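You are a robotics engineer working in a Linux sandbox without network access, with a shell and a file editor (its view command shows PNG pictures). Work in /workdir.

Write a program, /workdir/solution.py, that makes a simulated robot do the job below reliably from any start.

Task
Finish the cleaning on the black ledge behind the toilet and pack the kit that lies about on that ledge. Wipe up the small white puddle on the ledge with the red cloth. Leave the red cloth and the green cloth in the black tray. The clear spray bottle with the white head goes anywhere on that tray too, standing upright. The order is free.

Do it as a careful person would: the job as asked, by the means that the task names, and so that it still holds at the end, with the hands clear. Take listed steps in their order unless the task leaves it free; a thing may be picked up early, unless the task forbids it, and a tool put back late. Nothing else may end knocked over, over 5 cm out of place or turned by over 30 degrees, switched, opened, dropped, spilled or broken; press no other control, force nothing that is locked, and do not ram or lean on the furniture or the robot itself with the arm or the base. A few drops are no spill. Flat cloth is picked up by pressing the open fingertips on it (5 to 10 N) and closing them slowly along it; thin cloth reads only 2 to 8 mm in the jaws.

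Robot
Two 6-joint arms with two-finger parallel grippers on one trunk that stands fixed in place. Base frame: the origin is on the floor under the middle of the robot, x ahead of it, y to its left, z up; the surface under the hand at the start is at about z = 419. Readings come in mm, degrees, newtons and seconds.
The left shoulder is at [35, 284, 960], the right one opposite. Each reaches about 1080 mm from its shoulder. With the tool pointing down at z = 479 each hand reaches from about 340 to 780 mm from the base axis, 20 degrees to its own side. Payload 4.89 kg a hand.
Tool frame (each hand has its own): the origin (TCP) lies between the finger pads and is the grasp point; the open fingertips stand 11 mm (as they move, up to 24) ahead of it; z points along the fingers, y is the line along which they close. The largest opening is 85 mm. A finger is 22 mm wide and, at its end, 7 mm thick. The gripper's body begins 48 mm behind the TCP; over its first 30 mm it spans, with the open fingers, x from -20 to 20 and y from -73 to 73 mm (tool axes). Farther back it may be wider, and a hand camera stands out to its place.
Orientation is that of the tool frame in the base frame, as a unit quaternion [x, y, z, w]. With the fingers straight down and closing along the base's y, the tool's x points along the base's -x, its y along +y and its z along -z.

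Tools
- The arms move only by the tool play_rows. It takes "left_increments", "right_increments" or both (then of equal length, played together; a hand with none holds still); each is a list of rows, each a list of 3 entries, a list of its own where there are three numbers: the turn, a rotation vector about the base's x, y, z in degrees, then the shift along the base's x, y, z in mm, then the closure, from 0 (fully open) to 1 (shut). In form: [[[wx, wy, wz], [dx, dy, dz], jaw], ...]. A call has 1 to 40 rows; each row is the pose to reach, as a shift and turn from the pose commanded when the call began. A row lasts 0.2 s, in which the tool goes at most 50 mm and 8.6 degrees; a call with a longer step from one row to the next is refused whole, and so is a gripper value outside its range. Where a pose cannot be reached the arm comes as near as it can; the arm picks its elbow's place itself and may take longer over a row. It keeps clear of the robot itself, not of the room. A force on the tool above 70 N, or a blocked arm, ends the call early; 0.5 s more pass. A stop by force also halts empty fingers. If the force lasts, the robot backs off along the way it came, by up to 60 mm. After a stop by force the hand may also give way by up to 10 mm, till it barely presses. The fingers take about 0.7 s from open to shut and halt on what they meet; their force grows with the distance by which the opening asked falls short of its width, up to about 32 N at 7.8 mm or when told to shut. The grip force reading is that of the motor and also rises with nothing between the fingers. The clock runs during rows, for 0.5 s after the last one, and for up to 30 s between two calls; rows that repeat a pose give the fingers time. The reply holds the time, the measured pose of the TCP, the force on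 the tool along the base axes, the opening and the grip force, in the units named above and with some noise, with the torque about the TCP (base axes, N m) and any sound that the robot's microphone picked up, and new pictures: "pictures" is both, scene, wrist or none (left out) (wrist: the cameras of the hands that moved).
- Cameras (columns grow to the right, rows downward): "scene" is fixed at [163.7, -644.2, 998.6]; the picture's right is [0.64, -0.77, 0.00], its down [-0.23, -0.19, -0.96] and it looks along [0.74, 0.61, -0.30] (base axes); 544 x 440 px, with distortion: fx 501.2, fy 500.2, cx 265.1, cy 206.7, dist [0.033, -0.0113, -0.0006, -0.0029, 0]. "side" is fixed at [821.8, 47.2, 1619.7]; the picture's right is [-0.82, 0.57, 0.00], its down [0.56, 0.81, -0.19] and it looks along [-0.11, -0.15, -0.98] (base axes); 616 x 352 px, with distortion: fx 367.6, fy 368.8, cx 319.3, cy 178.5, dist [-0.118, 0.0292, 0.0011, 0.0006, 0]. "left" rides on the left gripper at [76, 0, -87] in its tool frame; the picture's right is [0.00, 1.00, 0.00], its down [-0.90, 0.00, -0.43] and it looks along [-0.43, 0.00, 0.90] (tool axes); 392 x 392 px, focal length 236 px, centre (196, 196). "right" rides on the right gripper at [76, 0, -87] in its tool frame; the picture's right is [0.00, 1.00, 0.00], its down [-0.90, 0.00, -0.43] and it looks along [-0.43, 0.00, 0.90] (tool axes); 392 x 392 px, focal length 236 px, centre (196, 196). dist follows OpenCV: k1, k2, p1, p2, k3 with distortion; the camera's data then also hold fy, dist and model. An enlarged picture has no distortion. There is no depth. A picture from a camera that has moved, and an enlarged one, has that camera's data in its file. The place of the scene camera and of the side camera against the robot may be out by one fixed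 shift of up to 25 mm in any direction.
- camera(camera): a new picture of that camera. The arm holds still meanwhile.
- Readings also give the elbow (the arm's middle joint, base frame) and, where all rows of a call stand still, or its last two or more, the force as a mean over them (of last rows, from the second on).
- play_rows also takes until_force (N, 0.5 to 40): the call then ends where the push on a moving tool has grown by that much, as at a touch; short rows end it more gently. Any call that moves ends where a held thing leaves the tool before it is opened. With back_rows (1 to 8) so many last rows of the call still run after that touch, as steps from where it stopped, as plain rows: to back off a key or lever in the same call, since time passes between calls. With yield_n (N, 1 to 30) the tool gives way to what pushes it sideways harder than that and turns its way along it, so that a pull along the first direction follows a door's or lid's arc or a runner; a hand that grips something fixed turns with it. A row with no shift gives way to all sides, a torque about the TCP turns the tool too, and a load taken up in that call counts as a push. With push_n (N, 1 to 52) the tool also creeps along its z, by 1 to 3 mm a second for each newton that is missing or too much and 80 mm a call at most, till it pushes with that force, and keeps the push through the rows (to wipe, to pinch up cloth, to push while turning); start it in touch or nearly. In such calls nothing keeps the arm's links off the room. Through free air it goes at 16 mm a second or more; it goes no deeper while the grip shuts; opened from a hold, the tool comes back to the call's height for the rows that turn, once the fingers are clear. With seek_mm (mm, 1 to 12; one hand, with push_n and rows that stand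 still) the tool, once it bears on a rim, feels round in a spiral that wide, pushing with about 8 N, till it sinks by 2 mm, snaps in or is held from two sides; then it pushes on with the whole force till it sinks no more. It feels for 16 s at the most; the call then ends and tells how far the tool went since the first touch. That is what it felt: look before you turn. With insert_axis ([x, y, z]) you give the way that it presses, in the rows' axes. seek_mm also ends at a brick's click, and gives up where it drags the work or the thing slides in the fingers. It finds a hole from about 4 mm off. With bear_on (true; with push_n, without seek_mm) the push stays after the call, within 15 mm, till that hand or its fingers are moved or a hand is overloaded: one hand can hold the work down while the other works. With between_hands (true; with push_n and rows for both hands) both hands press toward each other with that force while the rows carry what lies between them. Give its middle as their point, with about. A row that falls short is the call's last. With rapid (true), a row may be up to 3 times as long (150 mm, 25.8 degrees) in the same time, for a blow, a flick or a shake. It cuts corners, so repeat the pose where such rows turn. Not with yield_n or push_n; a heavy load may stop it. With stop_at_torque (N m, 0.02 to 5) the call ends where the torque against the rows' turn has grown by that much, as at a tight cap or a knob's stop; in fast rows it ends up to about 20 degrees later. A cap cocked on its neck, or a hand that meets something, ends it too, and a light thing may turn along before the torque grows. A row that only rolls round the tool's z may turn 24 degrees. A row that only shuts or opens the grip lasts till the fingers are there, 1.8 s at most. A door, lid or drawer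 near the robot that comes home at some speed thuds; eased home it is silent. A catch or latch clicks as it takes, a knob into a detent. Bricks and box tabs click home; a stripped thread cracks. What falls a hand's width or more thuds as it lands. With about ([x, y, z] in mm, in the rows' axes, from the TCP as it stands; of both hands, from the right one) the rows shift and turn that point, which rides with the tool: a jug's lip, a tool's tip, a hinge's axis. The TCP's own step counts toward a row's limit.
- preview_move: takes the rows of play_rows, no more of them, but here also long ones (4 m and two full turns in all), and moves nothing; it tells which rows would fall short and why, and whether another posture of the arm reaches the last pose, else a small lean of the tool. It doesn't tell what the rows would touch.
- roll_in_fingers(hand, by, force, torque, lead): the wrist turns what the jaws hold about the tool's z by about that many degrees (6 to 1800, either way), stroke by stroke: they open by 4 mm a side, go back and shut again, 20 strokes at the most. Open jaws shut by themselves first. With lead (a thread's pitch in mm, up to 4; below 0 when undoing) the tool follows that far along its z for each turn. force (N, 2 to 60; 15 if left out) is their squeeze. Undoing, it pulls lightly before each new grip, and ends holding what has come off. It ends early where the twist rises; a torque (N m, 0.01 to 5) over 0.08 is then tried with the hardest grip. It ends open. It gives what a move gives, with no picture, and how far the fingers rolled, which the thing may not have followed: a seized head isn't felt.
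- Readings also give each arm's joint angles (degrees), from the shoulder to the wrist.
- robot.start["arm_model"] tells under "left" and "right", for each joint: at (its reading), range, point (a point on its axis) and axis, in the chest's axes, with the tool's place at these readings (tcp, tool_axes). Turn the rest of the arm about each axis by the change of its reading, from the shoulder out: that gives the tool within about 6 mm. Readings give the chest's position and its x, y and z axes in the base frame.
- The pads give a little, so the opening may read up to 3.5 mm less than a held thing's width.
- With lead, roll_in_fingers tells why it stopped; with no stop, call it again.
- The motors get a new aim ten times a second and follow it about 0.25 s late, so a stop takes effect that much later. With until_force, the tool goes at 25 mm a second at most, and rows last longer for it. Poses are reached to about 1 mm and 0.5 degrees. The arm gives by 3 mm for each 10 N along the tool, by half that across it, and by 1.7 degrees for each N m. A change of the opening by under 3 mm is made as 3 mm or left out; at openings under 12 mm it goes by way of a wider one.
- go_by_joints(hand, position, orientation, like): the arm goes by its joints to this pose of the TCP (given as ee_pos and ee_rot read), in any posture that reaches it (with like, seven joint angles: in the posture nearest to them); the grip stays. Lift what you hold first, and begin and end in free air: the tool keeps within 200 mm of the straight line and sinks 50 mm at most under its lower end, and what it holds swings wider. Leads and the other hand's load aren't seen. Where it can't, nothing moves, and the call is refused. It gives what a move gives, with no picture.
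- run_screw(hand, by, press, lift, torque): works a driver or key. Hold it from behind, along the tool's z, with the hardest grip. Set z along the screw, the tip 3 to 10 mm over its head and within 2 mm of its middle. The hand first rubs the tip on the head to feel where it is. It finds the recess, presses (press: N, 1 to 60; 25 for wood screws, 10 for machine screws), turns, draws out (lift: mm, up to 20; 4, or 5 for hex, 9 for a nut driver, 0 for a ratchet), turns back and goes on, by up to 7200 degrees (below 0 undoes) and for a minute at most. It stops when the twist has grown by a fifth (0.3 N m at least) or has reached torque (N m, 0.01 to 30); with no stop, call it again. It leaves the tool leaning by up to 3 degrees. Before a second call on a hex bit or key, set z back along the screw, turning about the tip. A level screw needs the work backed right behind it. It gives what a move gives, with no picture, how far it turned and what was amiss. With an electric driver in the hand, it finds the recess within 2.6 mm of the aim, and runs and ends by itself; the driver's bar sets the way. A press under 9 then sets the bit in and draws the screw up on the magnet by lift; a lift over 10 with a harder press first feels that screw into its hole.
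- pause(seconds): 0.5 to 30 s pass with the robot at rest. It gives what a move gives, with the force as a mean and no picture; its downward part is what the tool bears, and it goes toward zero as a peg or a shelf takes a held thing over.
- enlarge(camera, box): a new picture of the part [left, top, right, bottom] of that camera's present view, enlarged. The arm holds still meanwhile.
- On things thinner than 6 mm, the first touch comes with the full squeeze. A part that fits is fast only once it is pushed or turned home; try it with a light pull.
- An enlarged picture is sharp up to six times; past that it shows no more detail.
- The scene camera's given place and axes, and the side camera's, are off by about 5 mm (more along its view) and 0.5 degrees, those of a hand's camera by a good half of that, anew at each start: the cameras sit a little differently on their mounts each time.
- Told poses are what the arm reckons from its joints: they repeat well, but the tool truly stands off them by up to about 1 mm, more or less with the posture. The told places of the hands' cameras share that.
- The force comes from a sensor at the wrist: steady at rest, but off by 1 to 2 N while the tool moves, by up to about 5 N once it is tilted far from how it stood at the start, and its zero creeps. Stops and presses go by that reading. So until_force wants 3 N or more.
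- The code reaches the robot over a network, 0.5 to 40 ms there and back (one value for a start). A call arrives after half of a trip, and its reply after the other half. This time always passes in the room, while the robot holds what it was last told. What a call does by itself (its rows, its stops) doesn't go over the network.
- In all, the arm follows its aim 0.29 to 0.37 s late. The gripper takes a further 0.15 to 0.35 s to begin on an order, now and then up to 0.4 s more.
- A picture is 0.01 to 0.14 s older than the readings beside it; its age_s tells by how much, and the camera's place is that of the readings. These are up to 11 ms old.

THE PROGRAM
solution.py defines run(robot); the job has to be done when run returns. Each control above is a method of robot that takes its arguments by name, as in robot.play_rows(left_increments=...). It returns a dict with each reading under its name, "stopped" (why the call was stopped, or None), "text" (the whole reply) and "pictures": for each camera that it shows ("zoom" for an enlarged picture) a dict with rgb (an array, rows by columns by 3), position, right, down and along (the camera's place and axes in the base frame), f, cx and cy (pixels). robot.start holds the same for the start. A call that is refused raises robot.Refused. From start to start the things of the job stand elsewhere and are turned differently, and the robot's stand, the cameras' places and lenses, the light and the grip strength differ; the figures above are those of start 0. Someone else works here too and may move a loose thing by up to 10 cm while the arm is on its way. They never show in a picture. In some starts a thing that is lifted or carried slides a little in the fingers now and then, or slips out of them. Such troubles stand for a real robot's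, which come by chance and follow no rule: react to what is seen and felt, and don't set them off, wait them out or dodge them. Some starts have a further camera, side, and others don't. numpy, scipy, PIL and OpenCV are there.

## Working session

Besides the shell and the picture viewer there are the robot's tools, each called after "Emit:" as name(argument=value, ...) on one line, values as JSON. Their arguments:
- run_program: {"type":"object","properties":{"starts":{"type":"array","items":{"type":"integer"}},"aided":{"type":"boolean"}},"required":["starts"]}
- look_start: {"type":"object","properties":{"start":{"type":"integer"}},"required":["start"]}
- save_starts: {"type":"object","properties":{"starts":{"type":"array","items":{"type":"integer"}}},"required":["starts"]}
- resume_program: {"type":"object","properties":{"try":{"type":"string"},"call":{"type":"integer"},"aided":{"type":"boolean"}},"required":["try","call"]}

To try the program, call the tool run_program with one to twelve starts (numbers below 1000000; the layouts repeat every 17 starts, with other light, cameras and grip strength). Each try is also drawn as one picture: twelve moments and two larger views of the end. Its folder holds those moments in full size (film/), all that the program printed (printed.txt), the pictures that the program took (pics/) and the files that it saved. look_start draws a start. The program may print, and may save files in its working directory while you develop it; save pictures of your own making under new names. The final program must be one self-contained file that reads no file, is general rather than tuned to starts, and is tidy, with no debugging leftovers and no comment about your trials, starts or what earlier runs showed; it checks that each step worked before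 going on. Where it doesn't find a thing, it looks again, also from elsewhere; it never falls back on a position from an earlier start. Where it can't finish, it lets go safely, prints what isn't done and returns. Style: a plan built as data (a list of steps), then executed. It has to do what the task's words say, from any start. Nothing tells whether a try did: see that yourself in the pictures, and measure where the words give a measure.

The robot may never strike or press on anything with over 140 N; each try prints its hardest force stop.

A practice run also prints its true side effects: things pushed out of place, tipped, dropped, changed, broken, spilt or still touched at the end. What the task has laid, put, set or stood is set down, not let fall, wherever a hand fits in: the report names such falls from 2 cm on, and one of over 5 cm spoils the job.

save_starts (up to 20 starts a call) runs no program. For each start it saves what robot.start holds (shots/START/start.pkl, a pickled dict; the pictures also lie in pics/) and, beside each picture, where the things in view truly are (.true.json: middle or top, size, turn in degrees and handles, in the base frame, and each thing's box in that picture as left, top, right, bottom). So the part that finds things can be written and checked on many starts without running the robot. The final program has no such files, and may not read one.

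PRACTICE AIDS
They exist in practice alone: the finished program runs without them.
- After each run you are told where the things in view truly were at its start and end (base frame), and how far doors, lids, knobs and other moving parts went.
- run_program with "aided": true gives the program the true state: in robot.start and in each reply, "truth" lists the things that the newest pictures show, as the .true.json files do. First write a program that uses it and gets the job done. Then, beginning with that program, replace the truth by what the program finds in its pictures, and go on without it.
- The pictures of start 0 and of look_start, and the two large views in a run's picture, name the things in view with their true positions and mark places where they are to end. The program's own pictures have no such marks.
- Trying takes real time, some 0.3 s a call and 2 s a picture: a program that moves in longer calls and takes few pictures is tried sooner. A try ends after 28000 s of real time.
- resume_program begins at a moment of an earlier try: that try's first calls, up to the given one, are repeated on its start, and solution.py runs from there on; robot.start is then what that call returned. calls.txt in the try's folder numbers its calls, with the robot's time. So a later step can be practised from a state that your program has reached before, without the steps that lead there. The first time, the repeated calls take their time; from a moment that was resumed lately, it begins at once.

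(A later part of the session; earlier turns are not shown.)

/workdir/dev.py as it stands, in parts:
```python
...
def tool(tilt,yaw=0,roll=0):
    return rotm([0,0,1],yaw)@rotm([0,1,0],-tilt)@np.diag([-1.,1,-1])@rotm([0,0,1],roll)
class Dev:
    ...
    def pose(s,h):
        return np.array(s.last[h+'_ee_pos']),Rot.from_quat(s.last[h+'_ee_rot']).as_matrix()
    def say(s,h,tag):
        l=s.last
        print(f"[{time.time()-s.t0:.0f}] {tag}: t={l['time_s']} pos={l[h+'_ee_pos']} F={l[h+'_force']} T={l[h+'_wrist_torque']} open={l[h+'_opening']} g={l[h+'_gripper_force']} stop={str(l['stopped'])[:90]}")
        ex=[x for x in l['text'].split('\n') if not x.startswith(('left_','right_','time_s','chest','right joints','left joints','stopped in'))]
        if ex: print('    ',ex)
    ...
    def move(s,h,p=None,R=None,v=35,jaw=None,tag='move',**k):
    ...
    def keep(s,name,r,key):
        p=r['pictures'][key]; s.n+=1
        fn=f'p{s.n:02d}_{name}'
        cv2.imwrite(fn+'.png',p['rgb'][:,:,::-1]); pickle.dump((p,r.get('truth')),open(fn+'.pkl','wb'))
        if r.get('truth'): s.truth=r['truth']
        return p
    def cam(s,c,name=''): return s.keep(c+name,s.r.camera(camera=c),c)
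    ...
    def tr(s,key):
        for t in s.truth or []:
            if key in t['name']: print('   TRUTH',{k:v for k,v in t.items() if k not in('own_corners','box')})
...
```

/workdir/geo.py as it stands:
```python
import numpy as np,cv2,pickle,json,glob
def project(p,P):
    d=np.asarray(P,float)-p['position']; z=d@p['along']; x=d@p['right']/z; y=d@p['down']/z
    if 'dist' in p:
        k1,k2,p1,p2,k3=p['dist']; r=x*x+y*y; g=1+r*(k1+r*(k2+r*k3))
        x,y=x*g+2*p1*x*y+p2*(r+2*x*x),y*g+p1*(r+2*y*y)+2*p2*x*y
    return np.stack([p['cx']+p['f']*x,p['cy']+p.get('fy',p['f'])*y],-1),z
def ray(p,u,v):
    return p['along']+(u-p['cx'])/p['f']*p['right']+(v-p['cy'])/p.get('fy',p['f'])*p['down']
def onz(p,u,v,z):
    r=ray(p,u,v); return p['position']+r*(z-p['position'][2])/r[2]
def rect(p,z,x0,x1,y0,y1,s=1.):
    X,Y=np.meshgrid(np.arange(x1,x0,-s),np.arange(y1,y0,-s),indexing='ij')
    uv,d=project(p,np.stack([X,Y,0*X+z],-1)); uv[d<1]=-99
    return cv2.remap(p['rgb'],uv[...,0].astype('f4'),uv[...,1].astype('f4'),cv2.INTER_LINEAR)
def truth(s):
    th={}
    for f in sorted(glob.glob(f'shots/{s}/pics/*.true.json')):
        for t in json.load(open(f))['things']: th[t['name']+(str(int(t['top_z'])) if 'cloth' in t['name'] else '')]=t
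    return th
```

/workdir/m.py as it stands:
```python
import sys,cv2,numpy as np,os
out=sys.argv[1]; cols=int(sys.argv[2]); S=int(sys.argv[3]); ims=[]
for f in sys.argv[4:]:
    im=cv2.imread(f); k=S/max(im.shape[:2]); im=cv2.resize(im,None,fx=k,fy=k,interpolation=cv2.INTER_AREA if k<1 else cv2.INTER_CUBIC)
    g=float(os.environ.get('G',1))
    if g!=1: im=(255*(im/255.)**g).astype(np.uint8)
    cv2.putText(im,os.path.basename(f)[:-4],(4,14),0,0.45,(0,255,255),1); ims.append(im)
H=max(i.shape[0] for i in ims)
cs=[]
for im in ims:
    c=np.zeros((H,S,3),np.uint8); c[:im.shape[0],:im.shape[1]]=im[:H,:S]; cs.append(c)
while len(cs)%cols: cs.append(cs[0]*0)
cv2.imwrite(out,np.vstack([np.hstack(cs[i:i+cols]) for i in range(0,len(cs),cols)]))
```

View /workdir/v/a.png

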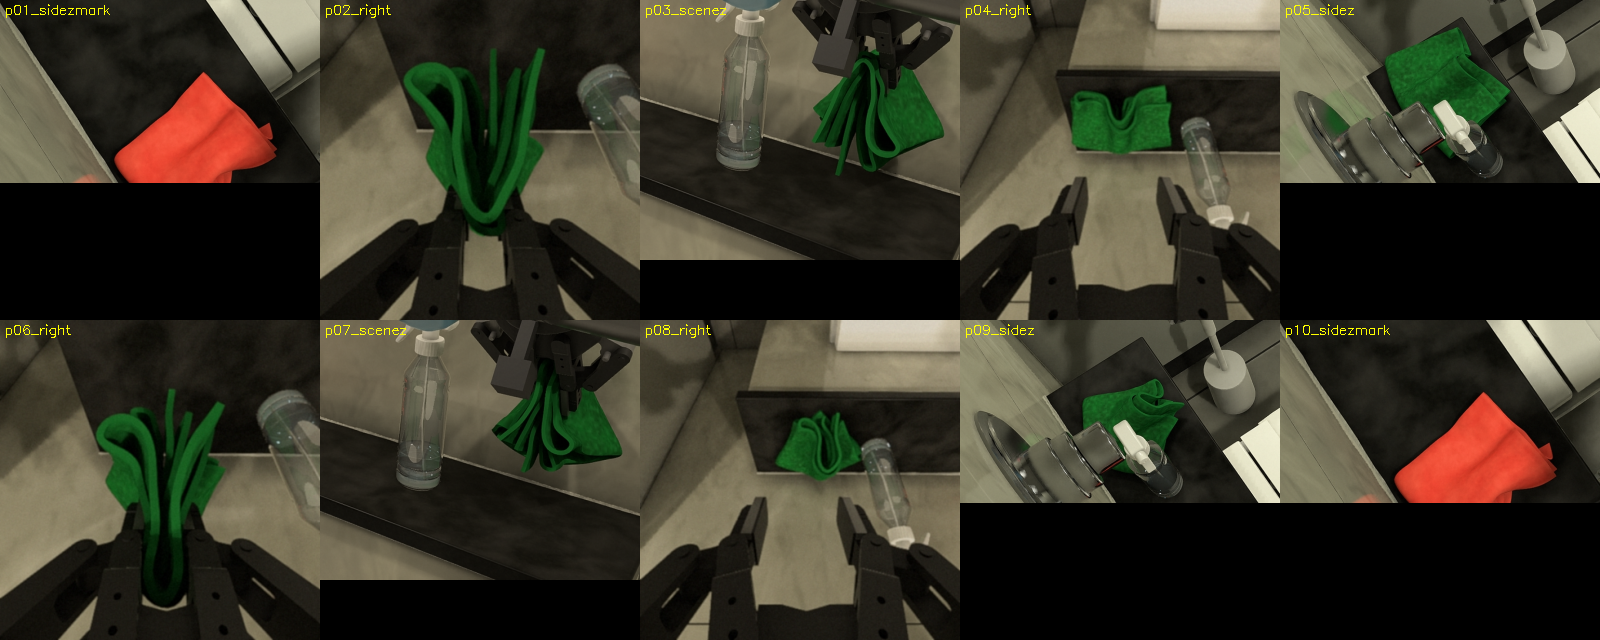

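```bash
cd /workdir; python3 m.py v/a.png 3 540 shots/12/pics/000_scene.png shots/14/pics/000_scene.png shots/10/pics/000_scene.png shots/3/pics/000_side.png shots/16/pics/000_side.png shots/12/pics/000_side.png
```

```text
(no output)
```

View /workdir/v/a.png

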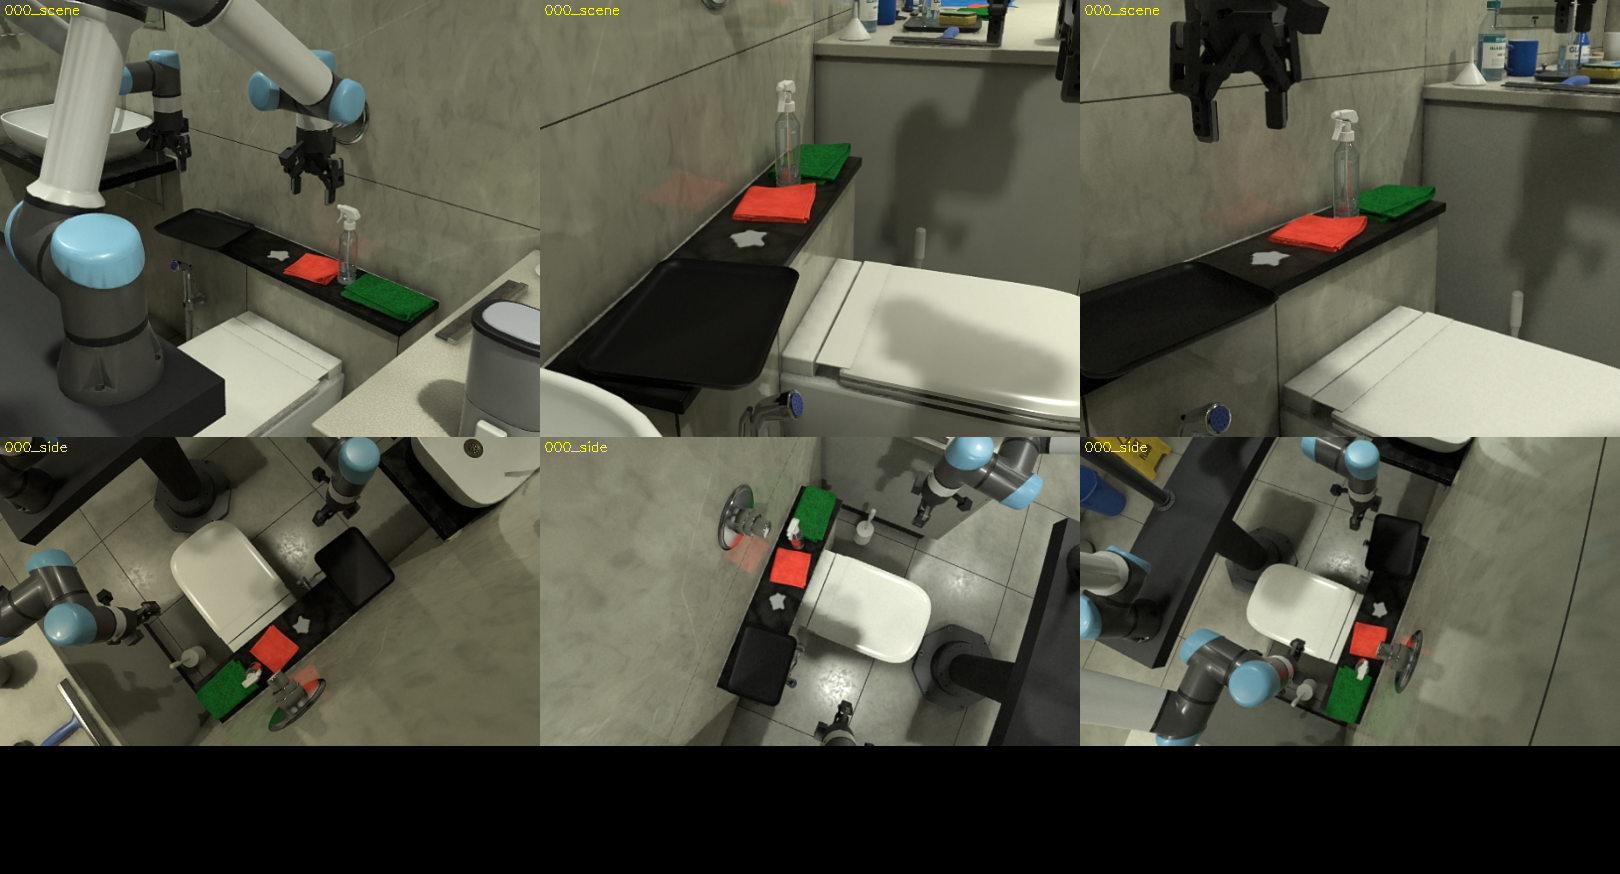

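```bash
cd /workdir; cat > t3.py <<'E'
from geo import *
def P(s,c):
    d=pickle.load(open(f'shots/{s}/start.pkl','rb')); o=np.array(truth(s)['flush button']['centre'])-[885,-240,998]
    p=dict(d['pictures'][c]); p['position']=p['position']-o; return p
p=P(12,'scene'); k=544/540
print('counter',onz(p,315*k,430*k,800),onz(p,535*k,253*k,800))
def tri(obs):
    A=np.zeros((3,3));b=np.zeros(3)
    for p,u,v in obs:
        r=ray(p,u,v); r/=np.linalg.norm(r); M=np.eye(3)-np.outer(r,r); A+=M; b+=M@p['position']
    return np.linalg.solve(A,b)
p11,_=pickle.load(open('runs/002_start0/p11_left.pkl','rb'))
p0=P(0,'scene')
print('sink back corner', tri([(p11,206*.98,243*.98),(p0,135,155)]))
for (u,v) in ((135,155),(0,180),(135,172)):
    r=ray(p0,u,v); print(p0['position']+r*(942-p0['position'][0])/r[0])
p=P(3,'side'); k=616/540
for z in (700,740): print(z,onz(p,447*k,(537-437)*k,z),onz(p,372*k,(458-437)*k,z))
E
python3 t3.py
```

```text
counter [ 215.1691169  -768.04064741  800.        ] [ 917.57405029 -755.07991886  800.        ]
sink back corner [956.22126447 457.53986108 719.72939999]
[942.         441.18739839 741.25403602]
[ 942.         1299.7717694   536.21766397]
[942.         447.00920809 694.76432471]
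700 [930.77778336 428.65061531 700.        ] [568.37235837 415.11279176 700.        ]
740 [924.24312723 402.65959235 740.        ] [577.75536667 389.71638057 740.        ]
```

```bash
cd /workdir; cat > t4.py <<'E'
from geo import *
p,_=pickle.load(open('runs/002_start0/p07_rightz.pkl','rb'))
s=0.3
Z,Y=np.meshgrid(np.arange(810,570,-s),np.arange(-275,-395,-s),indexing='ij')
uv,d=project(p,np.stack([0*Y+870,Y,Z],-1))
im=cv2.remap(p['rgb'],uv[...,0].astype('f4'),uv[...,1].astype('f4'),cv2.INTER_CUBIC)[:,:,::-1].copy()
for z in range(0,220,10): r=int((810-589-z)/s); cv2.line(im,(0,r),(25,r),(0,255,255)); cv2.putText(im,str(z),(28,r+4),0,.4,(0,255,255))
for y in range(-50,51,10): c=int((60-y)/s); cv2.line(im,(c,0),(c,15),(0,255,255)); cv2.putText(im,str(y),(c-8,28),0,.35,(0,255,255))
a=cv2.resize(cv2.imread('runs/003_start0/p01_scenez.png'),None,fx=1.8,fy=1.8)
c=np.zeros((im.shape[0],a.shape[1],3),np.uint8); c[:a.shape[0]]=a[:im.shape[0]]
cv2.imwrite('v/a.png',np.hstack([im,c]))
E
python3 t4.py
cat > e5.py <<'E'
def run(robot):
    d=Dev(robot)
    T={t['name']+(str(int(t['top_z'])) if 'cloth' in t['name'] else ''):t for t in d.truth}
    b=np.array(T['plain spray bottle']['centre']); o=b-[870,-335,671]; tr=np.array(T['tray']['centre'])
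    pickle.dump((o,T),open('truth.pkl','wb'))
    for c in('left','right'): d.keep(c+'_start',robot.start,c)
    def both(L,R):
        k={}; n=1; W={}
        for h,(p,Rr) in(('left',L),('right',R)):
            p0,R0=d.pose(h); W[h]=(Rot.from_matrix(Rr@R0.T).as_rotvec(degrees=True),np.array(p)-p0)
            n=max(n,int(np.ceil(max(np.linalg.norm(W[h][0])/7,np.linalg.norm(W[h][1])/40))))
        d.last=robot.play_rows(**{h+'_increments':[[list(W[h][0]*i/n),list(W[h][1]*i/n),0] for i in range(1,n+1)] for h in W},pictures='none')
        d.say('left','L');d.say('right','R')
    both(([560,200,860],tool(30)),([560,-250,860],tool(30)))
    d.cam('left','_survey'); d.cam('right','_survey')
    f=772+o[0]
    both(([f-10,max(tr[1],150),840],tool(10)),([f-10,-430+o[1],840],tool(10)))
    d.cam('left','_tray'); d.cam('right','_green')
    both(([620,300,860],tool(10)),([f-10,-200+o[1],840],tool(10,10)))
    d.cam('right','_red')
    d.move('right',[f-60,min(tr[1]-60,60),840],tool(10,25)); d.cam('right','_tray')
    g=np.array([b[0],b[1],686])
    d.move('right',[f-40,b[1],840],tool(10))
    R=tool(60,-25); d.move('right',g-150*R[:,2],R); d.cam('right','_botA')
    R=tool(60,10); d.move('right',g-110*R[:,2],R); d.cam('right','_botB')
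E
cat dev.py e5.py > solution.py
```

```text
(no output)
```

View /workdir/v/a.png

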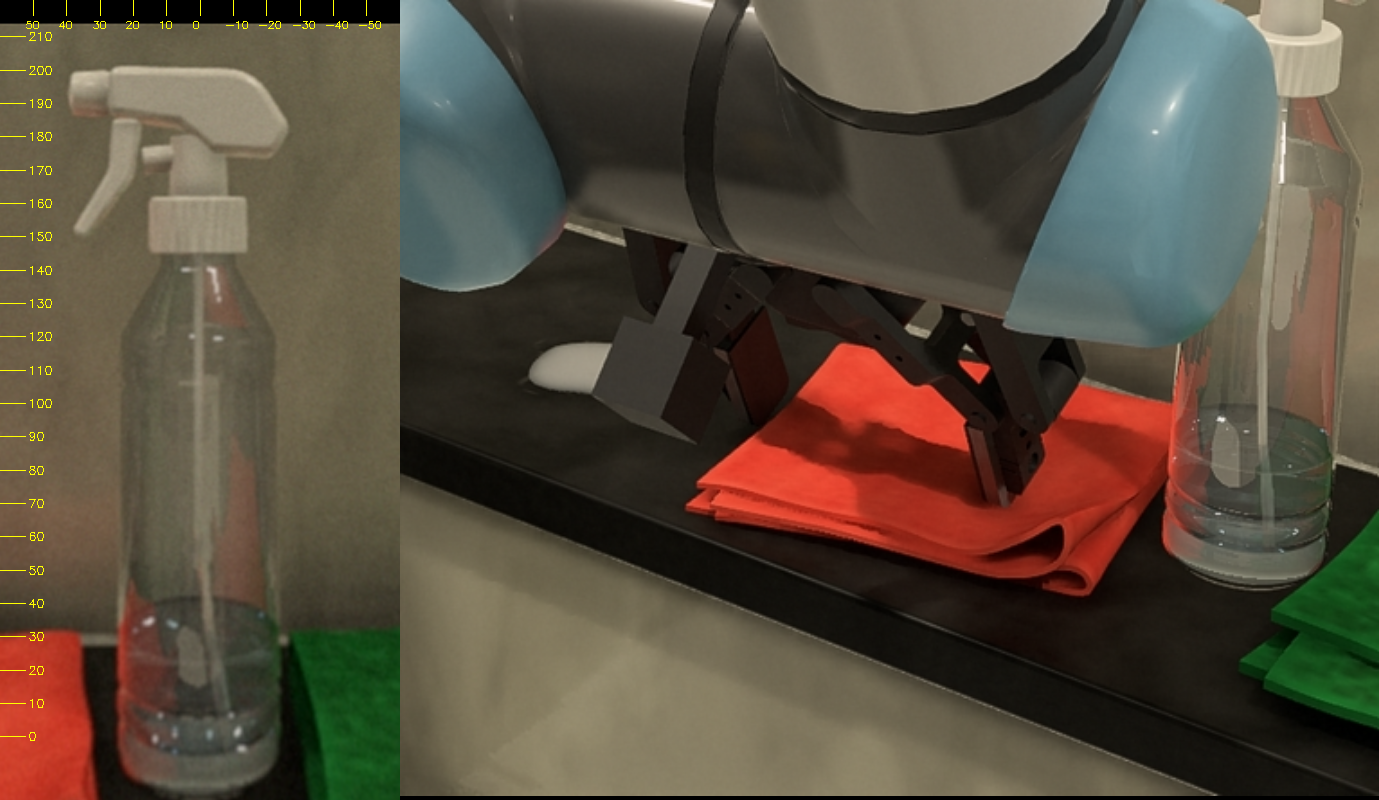

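Emit:
run_program(starts=[17,20,30,33], aided=true)

```text
start 17: the program ran to its end; ended at 17 s after 15 calls; force stops 0; side effects: none; picture: runs/006_start17/film.png
truly, at the start (base frame, mm): cleaning cloth middle [860.0, -241.0, 595.0], its own corners [[787.0, -189.0, 591.0], [786.0, -201.0, 591.0], [786.0, -199.0, 595.0], [792.0, -189.0, 596.0]], 27% lying open; tray middle [835.0, 182.0, 597.0], turned -95.0 degrees; cleaning cloth middle [864.0, -463.0, 598.0], its own corners [[809.0, -363.0, 591.0], [807.0, -378.0, 596.0], [792.0, -377.0, 599.0], [817.0, -367.0, 605.0]], 28% lying open; plain spray bottle middle [870.0, -335.0, 671.0], turned -90.0 degrees; plain spray head middle [870.0, -329.0, 695.0], turned -90.0 degrees; plain spray trigger middle [870.0, -310.0, 763.0], turned to -0.0 degrees (shut 0.0, open 22.0); flush button middle [885.0, -240.0, 998.0], slid to -0.0 (shut 0.0, open 12.0); hand spray middle [718.0, 152.0, 445.0], turned -90.0 degrees; hand spray trigger middle [760.0, 152.0, 465.0], turned to -0.0 degrees (shut 0.0, open 10.0)
truly, at the end (base frame, mm): cleaning cloth middle [860.0, -241.0, 595.0], its own corners [[787.0, -189.0, 591.0], [786.0, -201.0, 591.0], [786.0, -199.0, 595.0], [792.0, -189.0, 596.0]], 27% lying open; tray middle [835.0, 182.0, 597.0], turned -95.0 degrees; cleaning cloth middle [864.0, -463.0, 598.0], its own corners [[809.0, -363.0, 591.0], [807.0, -378.0, 596.0], [792.0, -377.0, 599.0], [817.0, -367.0, 605.0]], 28% lying open; plain spray bottle middle [870.0, -335.0, 671.0], turned -90.0 degrees; plain spray head middle [870.0, -329.0, 695.0], turned -90.0 degrees; plain spray trigger middle [870.0, -310.0, 763.0], turned to -0.0 degrees (shut 0.0, open 22.0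); flush button middle [885.0, -240.0, 998.0], slid to -0.0 (shut 0.0, open 12.0); hand spray middle [718.0, 152.0, 445.0], turned -90.0 degrees; hand spray trigger middle [760.0, 152.0, 465.0], turned to -0.0 degrees (shut 0.0, open 10.0); toilet lid middle [500.0, -227.0, 412.0], turned to -0.0 degrees (shut 0.0, open 99.0)
truly, parts that move: plain spray trigger turns from 0 (shut) to 22 (open) degrees: -0 at the start, -0 to -0 on the way, -0 at the end; flush button slides from 0 (shut) to 12 (open) mm: -0 at the start, -0 to -0 on the way, -0 at the end; hand spray trigger turns from 0 (shut) to 10 (open) degrees: -0 at the start, -0 to -0 on the way, -0 at the end; toilet lid turns from 0 (shut) to 99 (open) degrees: -0 at the start, -0 to -0 on the way, -0 at the end; toilet seat turns from 0 (shut) to 97 (open) degrees: -0 at the start, -0 to -0 on the way, -0 at the end
[2] L: t=1.9 pos=[559.6, 199.9, 860.4] F=[1.0, -0.7, 0.9] T=[0.17, 0.19, 0.05] open=85.2 g=0.1 stop=None
[2] R: t=1.9 pos=[560.2, -249.8, 860.7] F=[1.3, -1.6, -1.5] T=[0.22, 0.05, 0.09] open=85.2 g=0.0 stop=None
[4] L: t=4.0 pos=[762.9, 181.7, 839.2] F=[0.0, -0.2, 0.5] T=[0.02, 0.02, 0.0] open=85.2 g=0.1 stop=None
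[4] R: t=4.0 pos=[762.0, -430.8, 839.9] F=[0.7, 0.2, -0.7] T=[-0.05, 0.09, -0.02] open=85.2 g=0.0 stop=None
[8] L: t=6.9 pos=[619.4, 299.7, 860.5] F=[0.4, -0.7, 0.0] T=[0.12, 0.05, 0.01] open=85.2 g=0.0 stop=None
[8] R: t=6.9 pos=[762.2, -200.3, 839.7] F=[0.4, -0.4, -1.0] T=[0.07, 0.04, 0.0] open=85.2 g=0.1 stop=None
[10] move: t=9.2 pos=[711.5, 60.1, 839.9] F=[0.7, -0.3, -1.1] T=[0.05, 0.08, 0.01] open=85.2 g=0.1 stop=None
[14] move: t=13.2 pos=[732.2, -334.1, 840.2] F=[0.8, -0.6, -1.2] T=[0.08, 0.08, 0.01] open=85.2 g=0.0 stop=None
[16] move: t=15.5 pos=[752.2, -279.6, 760.6] F=[1.1, -3.6, -0.4] T=[0.21, 0.01, 0.31] open=85.2 g=0.0 stop=None
[18] move: t=17.2 pos=[776.7, -351.5, 741.4] F=[2.0, -1.8, -3.1] T=[0.18, -0.21, 0.2] open=85.2 g=0.1 stop=None

start 20: the program ran to its end; ended at 17 s after 15 calls; force stops 0; side effects: none; picture: runs/006_start20/film.png
truly, at the start (base frame, mm): cleaning cloth middle [960.0, -141.0, 595.0], its own corners [[887.0, -90.0, 591.0], [886.0, -101.0, 591.0], [886.0, -99.0, 595.0], [892.0, -90.0, 596.0]], 27% lying open; tray middle [919.0, 270.0, 597.0], turned -2.0 degrees; cleaning cloth middle [964.0, -363.0, 598.0], its own corners [[909.0, -263.0, 591.0], [907.0, -279.0, 596.0], [892.0, -277.0, 599.0], [917.0, -267.0, 605.0]], 28% lying open; plain spray bottle middle [970.0, -235.0, 671.0], turned -90.0 degrees; hand spray middle [818.0, 252.0, 445.0], turned -90.0 degrees; plain spray head middle [970.0, -229.0, 695.0], turned -90.0 degrees; hand spray trigger middle [860.0, 252.0, 465.0], turned to -0.0 degrees (shut 0.0, open 10.0); plain spray trigger middle [970.0, -210.0, 763.0], turned to -0.0 degrees (shut 0.0, open 22.0); flush button middle [985.0, -140.0, 998.0], slid to -0.0 (shut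 0.0, open 12.0)
truly, at the end (base frame, mm): cleaning cloth middle [960.0, -141.0, 595.0], its own corners [[887.0, -90.0, 591.0], [886.0, -101.0, 591.0], [886.0, -99.0, 595.0], [892.0, -90.0, 596.0]], 27% lying open; tray middle [919.0, 270.0, 597.0], turned -2.0 degrees; cleaning cloth middle [964.0, -363.0, 598.0], its own corners [[909.0, -263.0, 591.0], [907.0, -279.0, 596.0], [892.0, -277.0, 599.0], [917.0, -267.0, 605.0]], 28% lying open; plain spray bottle middle [970.0, -235.0, 671.0], turned -90.0 degrees; plain spray head middle [970.0, -229.0, 695.0], turned -90.0 degrees; plain spray trigger middle [970.0, -210.0, 763.0], turned to -0.0 degrees (shut 0.0, open 22.0); flush button middle [985.0, -140.0, 998.0], slid to -0.0 (shut 0.0, open 12.0); toilet lid middle [600.0, -127.0, 412.0], turned to -0.0 degrees (shut 0.0, open 99.0); hand spray middle [818.0, 252.0, 445.0], turned -90.0 degrees
truly, parts that move: hand spray trigger turns from 0 (shut) to 10 (open) degrees: -0 at the start, -0 to -0 on the way, -0 at the end; plain spray trigger turns from 0 (shut) to 22 (open) degrees: -0 at the start, -0 to -0 on the way, -0 at the end; flush button slides from 0 (shut) to 12 (open) mm: -0 at the start, -0 to -0 on the way, -0 at the end; toilet lid turns from 0 (shut) to 99 (open) degrees: -0 at the start, -0 to -0 on the way, -0 at the end
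[2] L: t=1.7 pos=[560.2, 200.5, 860.1] F=[-0.7, 1.0, 0.4] T=[-0.09, -0.07, -0.08] open=85.2 g=0.0 stop=None
[2] R: t=1.7 pos=[560.5, -249.9, 860.3] F=[-0.4, -0.7, 1.2] T=[0.13, 0.06, 0.04] open=85.2 g=0.1 stop=None
[5] L: t=4.2 pos=[862.4, 269.9, 839.5] F=[-0.2, 0.4, 0.1] T=[-0.04, -0.03, -0.02] open=85.2 g=0.0 stop=None
[5] R: t=4.2 pos=[861.9, -330.1, 838.8] F=[-0.4, -0.7, 0.0] T=[0.1, -0.04, 0.03] open=85.2 g=0.1 stop=None
[8] L: t=7.2 pos=[619.2, 300.1, 860.6] F=[-0.1, 0.4, 0.3] T=[-0.03, -0.02, 0.0] open=85.2 g=0.0 stop=None
[8] R: t=7.2 pos=[862.2, -100.7, 840.2] F=[0.0, -0.3, 0.2] T=[0.05, 0.01, 0.03] open=85.2 g=0.0 stop=None
[10] move: t=8.9 pos=[811.2, 60.2, 840.9] F=[-0.3, -0.4, 0.1] T=[0.07, -0.03, 0.01] open=85.2 g=0.1 stop=None
[14] move: t=12.3 pos=[832.1, -234.5, 839.6] F=[-0.1, 0.2, -0.1] T=[-0.03, -0.01, -0.03] open=85.2 g=0.2 stop=None
[16] move: t=14.6 pos=[852.8, -180.1, 761.0] F=[-1.3, -0.5, 1.5] T=[0.15, 0.08, 0.08] open=85.2 g=0.1 stop=None
[18] move: t=16.5 pos=[875.8, -251.3, 741.0] F=[-1.2, -0.2, 2.5] T=[0.01, 0.28, -0.02] open=85.2 g=0.0 stop=None

start 30: the program ran to its end; ended at 18 s after 15 calls; force stops 0; side effects: none; picture: runs/006_start30/film.png
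truly, at the start (base frame, mm): cleaning cloth middle [960.0, -291.0, 595.0], its own corners [[887.0, -240.0, 591.0], [886.0, -251.0, 591.0], [886.0, -249.0, 595.0], [892.0, -240.0, 596.0]], 27% lying open; tray middle [909.0, 47.0, 597.0], turned -95.0 degrees; cleaning cloth middle [964.0, -513.0, 598.0], its own corners [[909.0, -413.0, 591.0], [907.0, -429.0, 596.0], [892.0, -427.0, 599.0], [917.0, -417.0, 605.0]], 28% lying open; plain spray bottle middle [970.0, -385.0, 671.0], turned -90.0 degrees; plain spray trigger middle [970.0, -360.0, 763.0], turned to -0.0 degrees (shut 0.0, open 22.0); plain spray head middle [970.0, -379.0, 695.0], turned -90.0 degrees; flush button middle [985.0, -290.0, 998.0], slid to -0.0 (shut 0.0, open 12.0)
truly, at the end (base frame, mm): cleaning cloth middle [960.0, -291.0, 595.0], its own corners [[887.0, -240.0, 591.0], [886.0, -251.0, 591.0], [886.0, -249.0, 595.0], [892.0, -240.0, 596.0]], 27% lying open; tray middle [909.0, 47.0, 597.0], turned -95.0 degrees; cleaning cloth middle [964.0, -513.0, 598.0], its own corners [[909.0, -413.0, 591.0], [907.0, -429.0, 596.0], [892.0, -427.0, 599.0], [917.0, -417.0, 605.0]], 28% lying open; plain spray bottle middle [970.0, -385.0, 671.0], turned -90.0 degrees; plain spray head middle [970.0, -379.0, 695.0], turned -90.0 degrees; plain spray trigger middle [970.0, -360.0, 763.0], turned to -0.0 degrees (shut 0.0, open 22.0); flush button middle [985.0, -290.0, 998.0], slid to -0.0 (shut 0.0, open 12.0); toilet lid middle [600.0, -277.0, 412.0], turned to -0.0 degrees (shut 0.0, open 99.0)
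truly, parts that move: plain spray trigger turns from 0 (shut) to 22 (open) degrees: -0 at the start, -0 to -0 on the way, -0 at the end; flush button slides from 0 (shut) to 12 (open) mm: -0 at the start, -0 to -0 on the way, -0 at the end; toilet lid turns from 0 (shut) to 99 (open) degrees: -0 at the start, -0 to -0 on the way, -0 at the end; hand spray trigger turns from 0 (shut) to 10 (open) degrees: -0 at the start, -0 to -0 on the way, -0 at the end
[2] L: t=1.8 pos=[559.4, 200.5, 860.2] F=[-0.7, 0.4, 0.2] T=[-0.03, -0.12, -0.04] open=85.1 g=0.0 stop=None
[2] R: t=1.8 pos=[559.4, -249.8, 860.1] F=[0.4, 0.0, 0.2] T=[0.01, 0.05, 0.04] open=85.1 g=0.0 stop=None
[5] L: t=4.6 pos=[862.6, 149.8, 839.3] F=[0.2, -0.4, 0.0] T=[0.03, 0.0, 0.02] open=85.1 g=0.0 stop=None
[5] R: t=4.6 pos=[862.1, -480.3, 839.2] F=[0.6, -0.4, -0.7] T=[0.06, 0.05, 0.03] open=85.1 g=0.0 stop=None
[8] L: t=7.7 pos=[620.7, 298.8, 859.9] F=[0.6, -0.9, 0.8] T=[0.11, 0.08, 0.03] open=85.1 g=0.1 stop=None
[8] R: t=7.7 pos=[862.4, -251.3, 840.6] F=[-0.1, -0.7, 0.2] T=[0.1, 0.0, 0.03] open=85.1 g=0.1 stop=None
[11] move: t=9.9 pos=[811.8, -12.4, 840.5] F=[1.1, 0.9, 0.0] T=[-0.11, 0.15, 0.0] open=85.1 g=0.0 stop=None
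[14] move: t=13.6 pos=[832.3, -384.4, 839.2] F=[0.2, -0.6, 0.6] T=[0.09, 0.03, 0.02] open=85.1 g=0.0 stop=None
[17] move: t=15.9 pos=[852.3, -329.4, 761.7] F=[0.7, 1.3, -0.3] T=[-0.09, 0.02, -0.1] open=85.1 g=0.1 stop=None
[19] move: t=17.5 pos=[875.8, -401.1, 740.8] F=[1.2, 0.5, 1.3] T=[-0.05, 0.26, 0.05] open=85.1 g=0.0 stop=None

start 33: the program ran to its end; ended at 16 s after 15 calls; force stops 0; side effects: none; picture: runs/006_start33/film.png
truly, at the start (base frame, mm): cleaning cloth middle [960.0, -91.0, 595.0], its own corners [[887.0, -40.0, 591.0], [886.0, -51.0, 591.0], [886.0, -49.0, 595.0], [892.0, -40.0, 596.0]], 27% lying open; tray middle [925.0, 266.0, 597.0], turned 95.0 degrees; cleaning cloth middle [964.0, -313.0, 598.0], its own corners [[909.0, -213.0, 591.0], [907.0, -229.0, 596.0], [892.0, -227.0, 599.0], [917.0, -217.0, 605.0]], 28% lying open; plain spray bottle middle [970.0, -185.0, 671.0], turned -90.0 degrees; plain spray head middle [970.0, -179.0, 695.0], turned -90.0 degrees; plain spray trigger middle [970.0, -160.0, 763.0], turned to -0.0 degrees (shut 0.0, open 22.0); flush button middle [985.0, -90.0, 998.0], slid to -0.0 (shut 0.0, open 12.0)
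truly, at the end (base frame, mm): cleaning cloth middle [960.0, -91.0, 595.0], its own corners [[887.0, -40.0, 591.0], [886.0, -51.0, 591.0], [886.0, -49.0, 595.0], [892.0, -40.0, 596.0]], 27% lying open; tray middle [925.0, 266.0, 597.0], turned 95.0 degrees; cleaning cloth middle [964.0, -313.0, 598.0], its own corners [[909.0, -213.0, 591.0], [907.0, -229.0, 596.0], [892.0, -227.0, 599.0], [917.0, -217.0, 605.0]], 28% lying open; plain spray bottle middle [970.0, -185.0, 671.0], turned -90.0 degrees; plain spray head middle [970.0, -179.0, 695.0], turned -90.0 degrees; plain spray trigger middle [970.0, -160.0, 763.0], turned to -0.0 degrees (shut 0.0, open 22.0); flush button middle [985.0, -90.0, 998.0], slid to -0.0 (shut 0.0, open 12.0); hand spray middle [818.0, 302.0, 445.0], turned -90.0 degrees; toilet lid middle [600.0, -77.0, 412.0], turned to -0.0 degrees (shut 0.0, open 99.0)
truly, parts that move: plain spray trigger turns from 0 (shut) to 22 (open) degrees: -0 at the start, -0 to -0 on the way, -0 at the end; flush button slides from 0 (shut) to 12 (open) mm: -0 at the start, -0 to -0 on the way, -0 at the end; hand spray trigger turns from 0 (shut) to 10 (open) degrees: -0 at the start, -0 to -0 on the way, -0 at the end; toilet lid turns from 0 (shut) to 99 (open) degrees: -0 at the start, -0 to -0 on the way, -0 at the end
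[2] L: t=1.9 pos=[559.6, 200.2, 860.0] F=[0.5, 0.7, 0.1] T=[-0.08, 0.05, -0.01] open=85.1 g=0.1 stop=None
[2] R: t=1.9 pos=[559.3, -249.9, 860.3] F=[-0.3, -1.4, -0.3] T=[0.16, -0.05, 0.07] open=85.1 g=0.0 stop=None
[5] L: t=4.4 pos=[861.9, 266.2, 840.0] F=[-0.4, 0.4, -0.1] T=[-0.06, -0.06, 0.0] open=85.1 g=0.0 stop=None
[5] R: t=4.4 pos=[862.8, -280.2, 839.5] F=[0.0, -0.6, -0.1] T=[0.08, -0.02, 0.01] open=85.1 g=0.0 stop=None
[9] L: t=7.4 pos=[620.1, 299.8, 860.1] F=[0.3, -0.1, 0.2] T=[0.02, 0.05, 0.01] open=85.1 g=0.0 stop=None
[9] R: t=7.4 pos=[861.9, -51.1, 840.0] F=[0.4, -0.9, -0.9] T=[0.11, 0.04, 0.02] open=85.1 g=0.1 stop=None
[11] move: t=8.9 pos=[812.5, 60.3, 840.4] F=[0.1, -1.1, 0.5] T=[0.15, -0.01, 0.02] open=85.1 g=0.2 stop=None
[14] move: t=12.1 pos=[831.7, -183.8, 840.3] F=[0.1, -0.2, 0.3] T=[0.02, 0.0, 0.0] open=85.1 g=0.1 stop=None
[16] move: t=14.3 pos=[852.3, -129.9, 760.4] F=[-0.3, -0.5, 1.0] T=[0.12, 0.1, 0.04] open=85.1 g=0.1 stop=None
[19] move: t=16.3 pos=[875.4, -201.2, 741.1] F=[0.4, -2.1, -0.5] T=[0.16, 0.01, 0.22] open=85.1 g=0.0 stop=None
```

```bash
cd /workdir; python3 m.py v/a.png 5 330 runs/006_start30/p0[3-9]*.png runs/006_start30/p10*.png runs/006_start20/p0[3-9]*.png runs/006_start20/p10*.png runs/006_start33/p0[358]*.png runs/006_start33/p10*.png
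```

```text
(no output)
```

View /workdir/v/a.png

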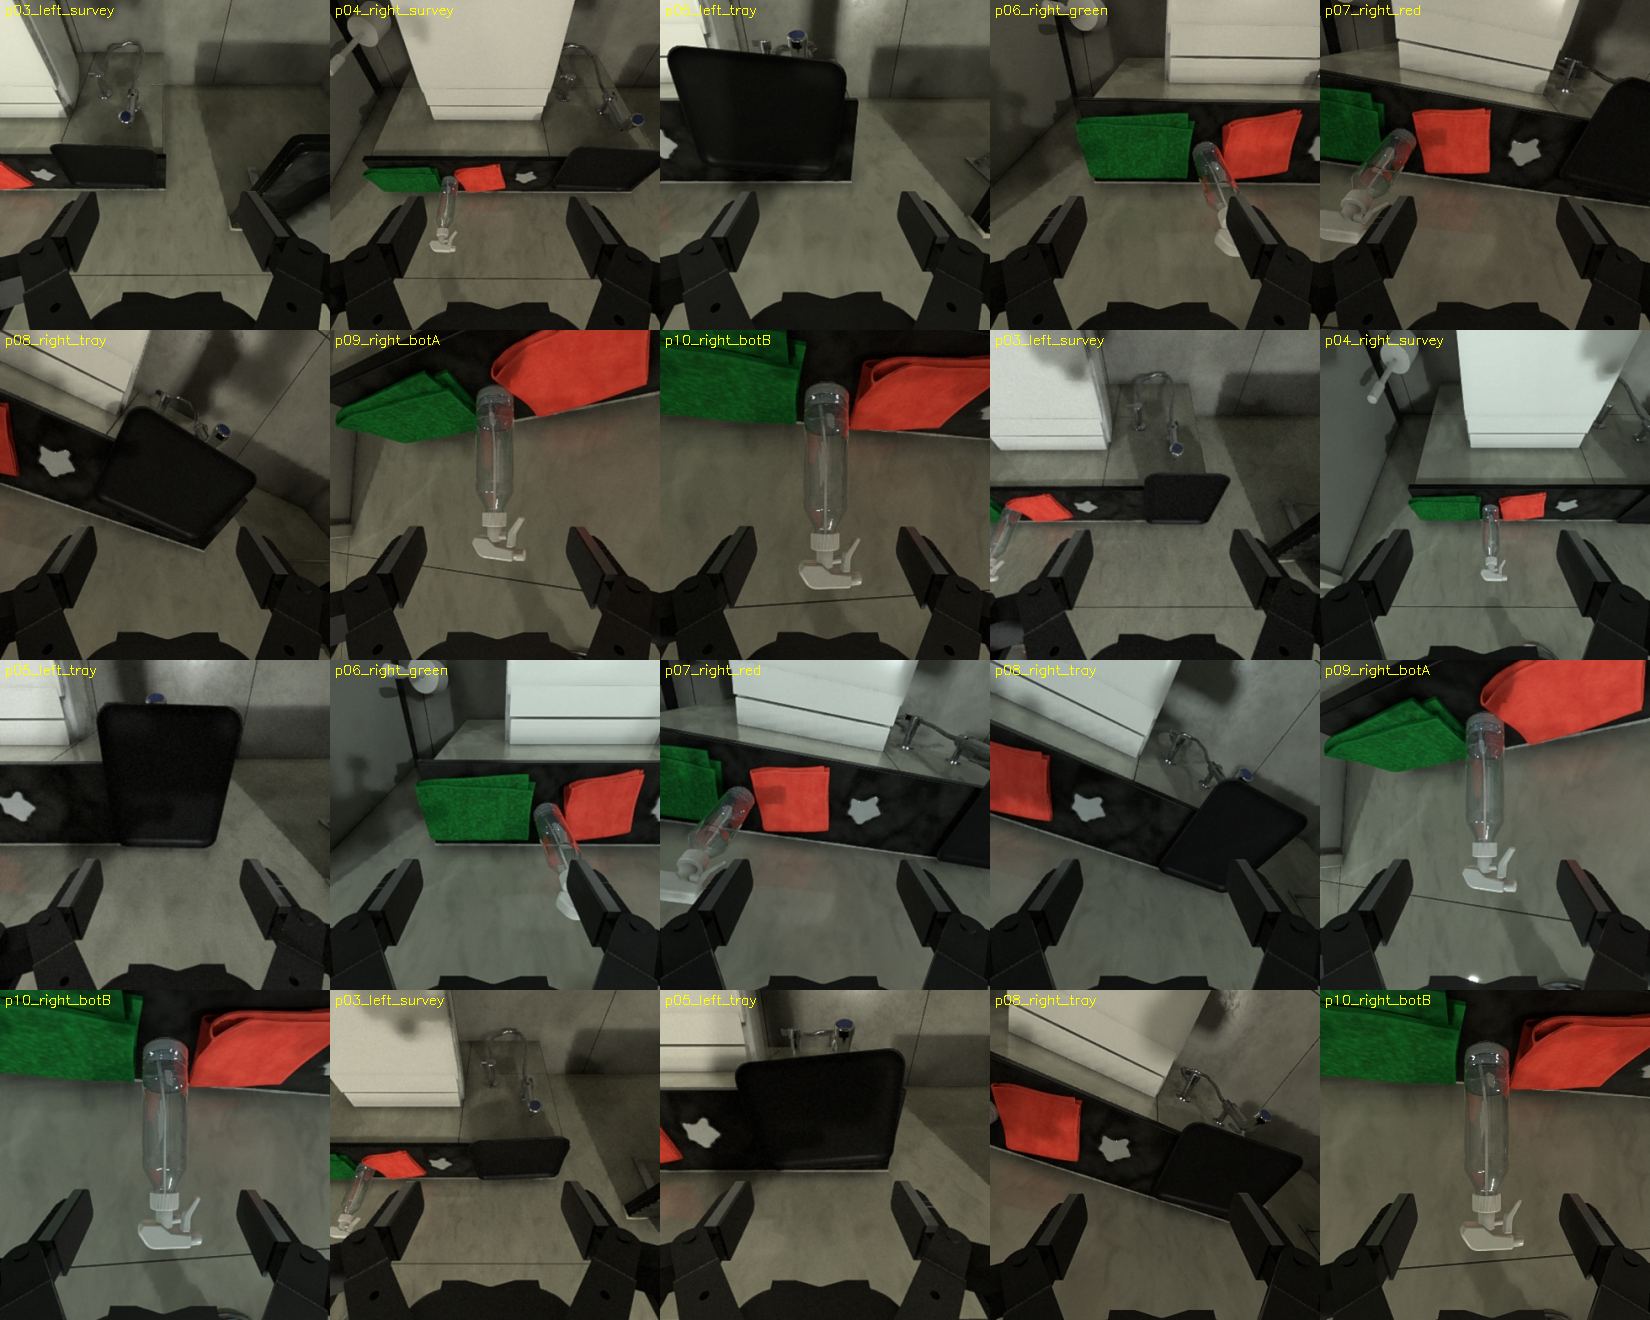

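```bash
cd /workdir; sed -i 's/^def run(robot):/def run(robot):\n    Dev.say=lambda s,h,t: s.last["stopped"] and print(s.last["stopped"])/' e5.py; cat dev.py e5.py > solution.py
```

```text
(no output)
```

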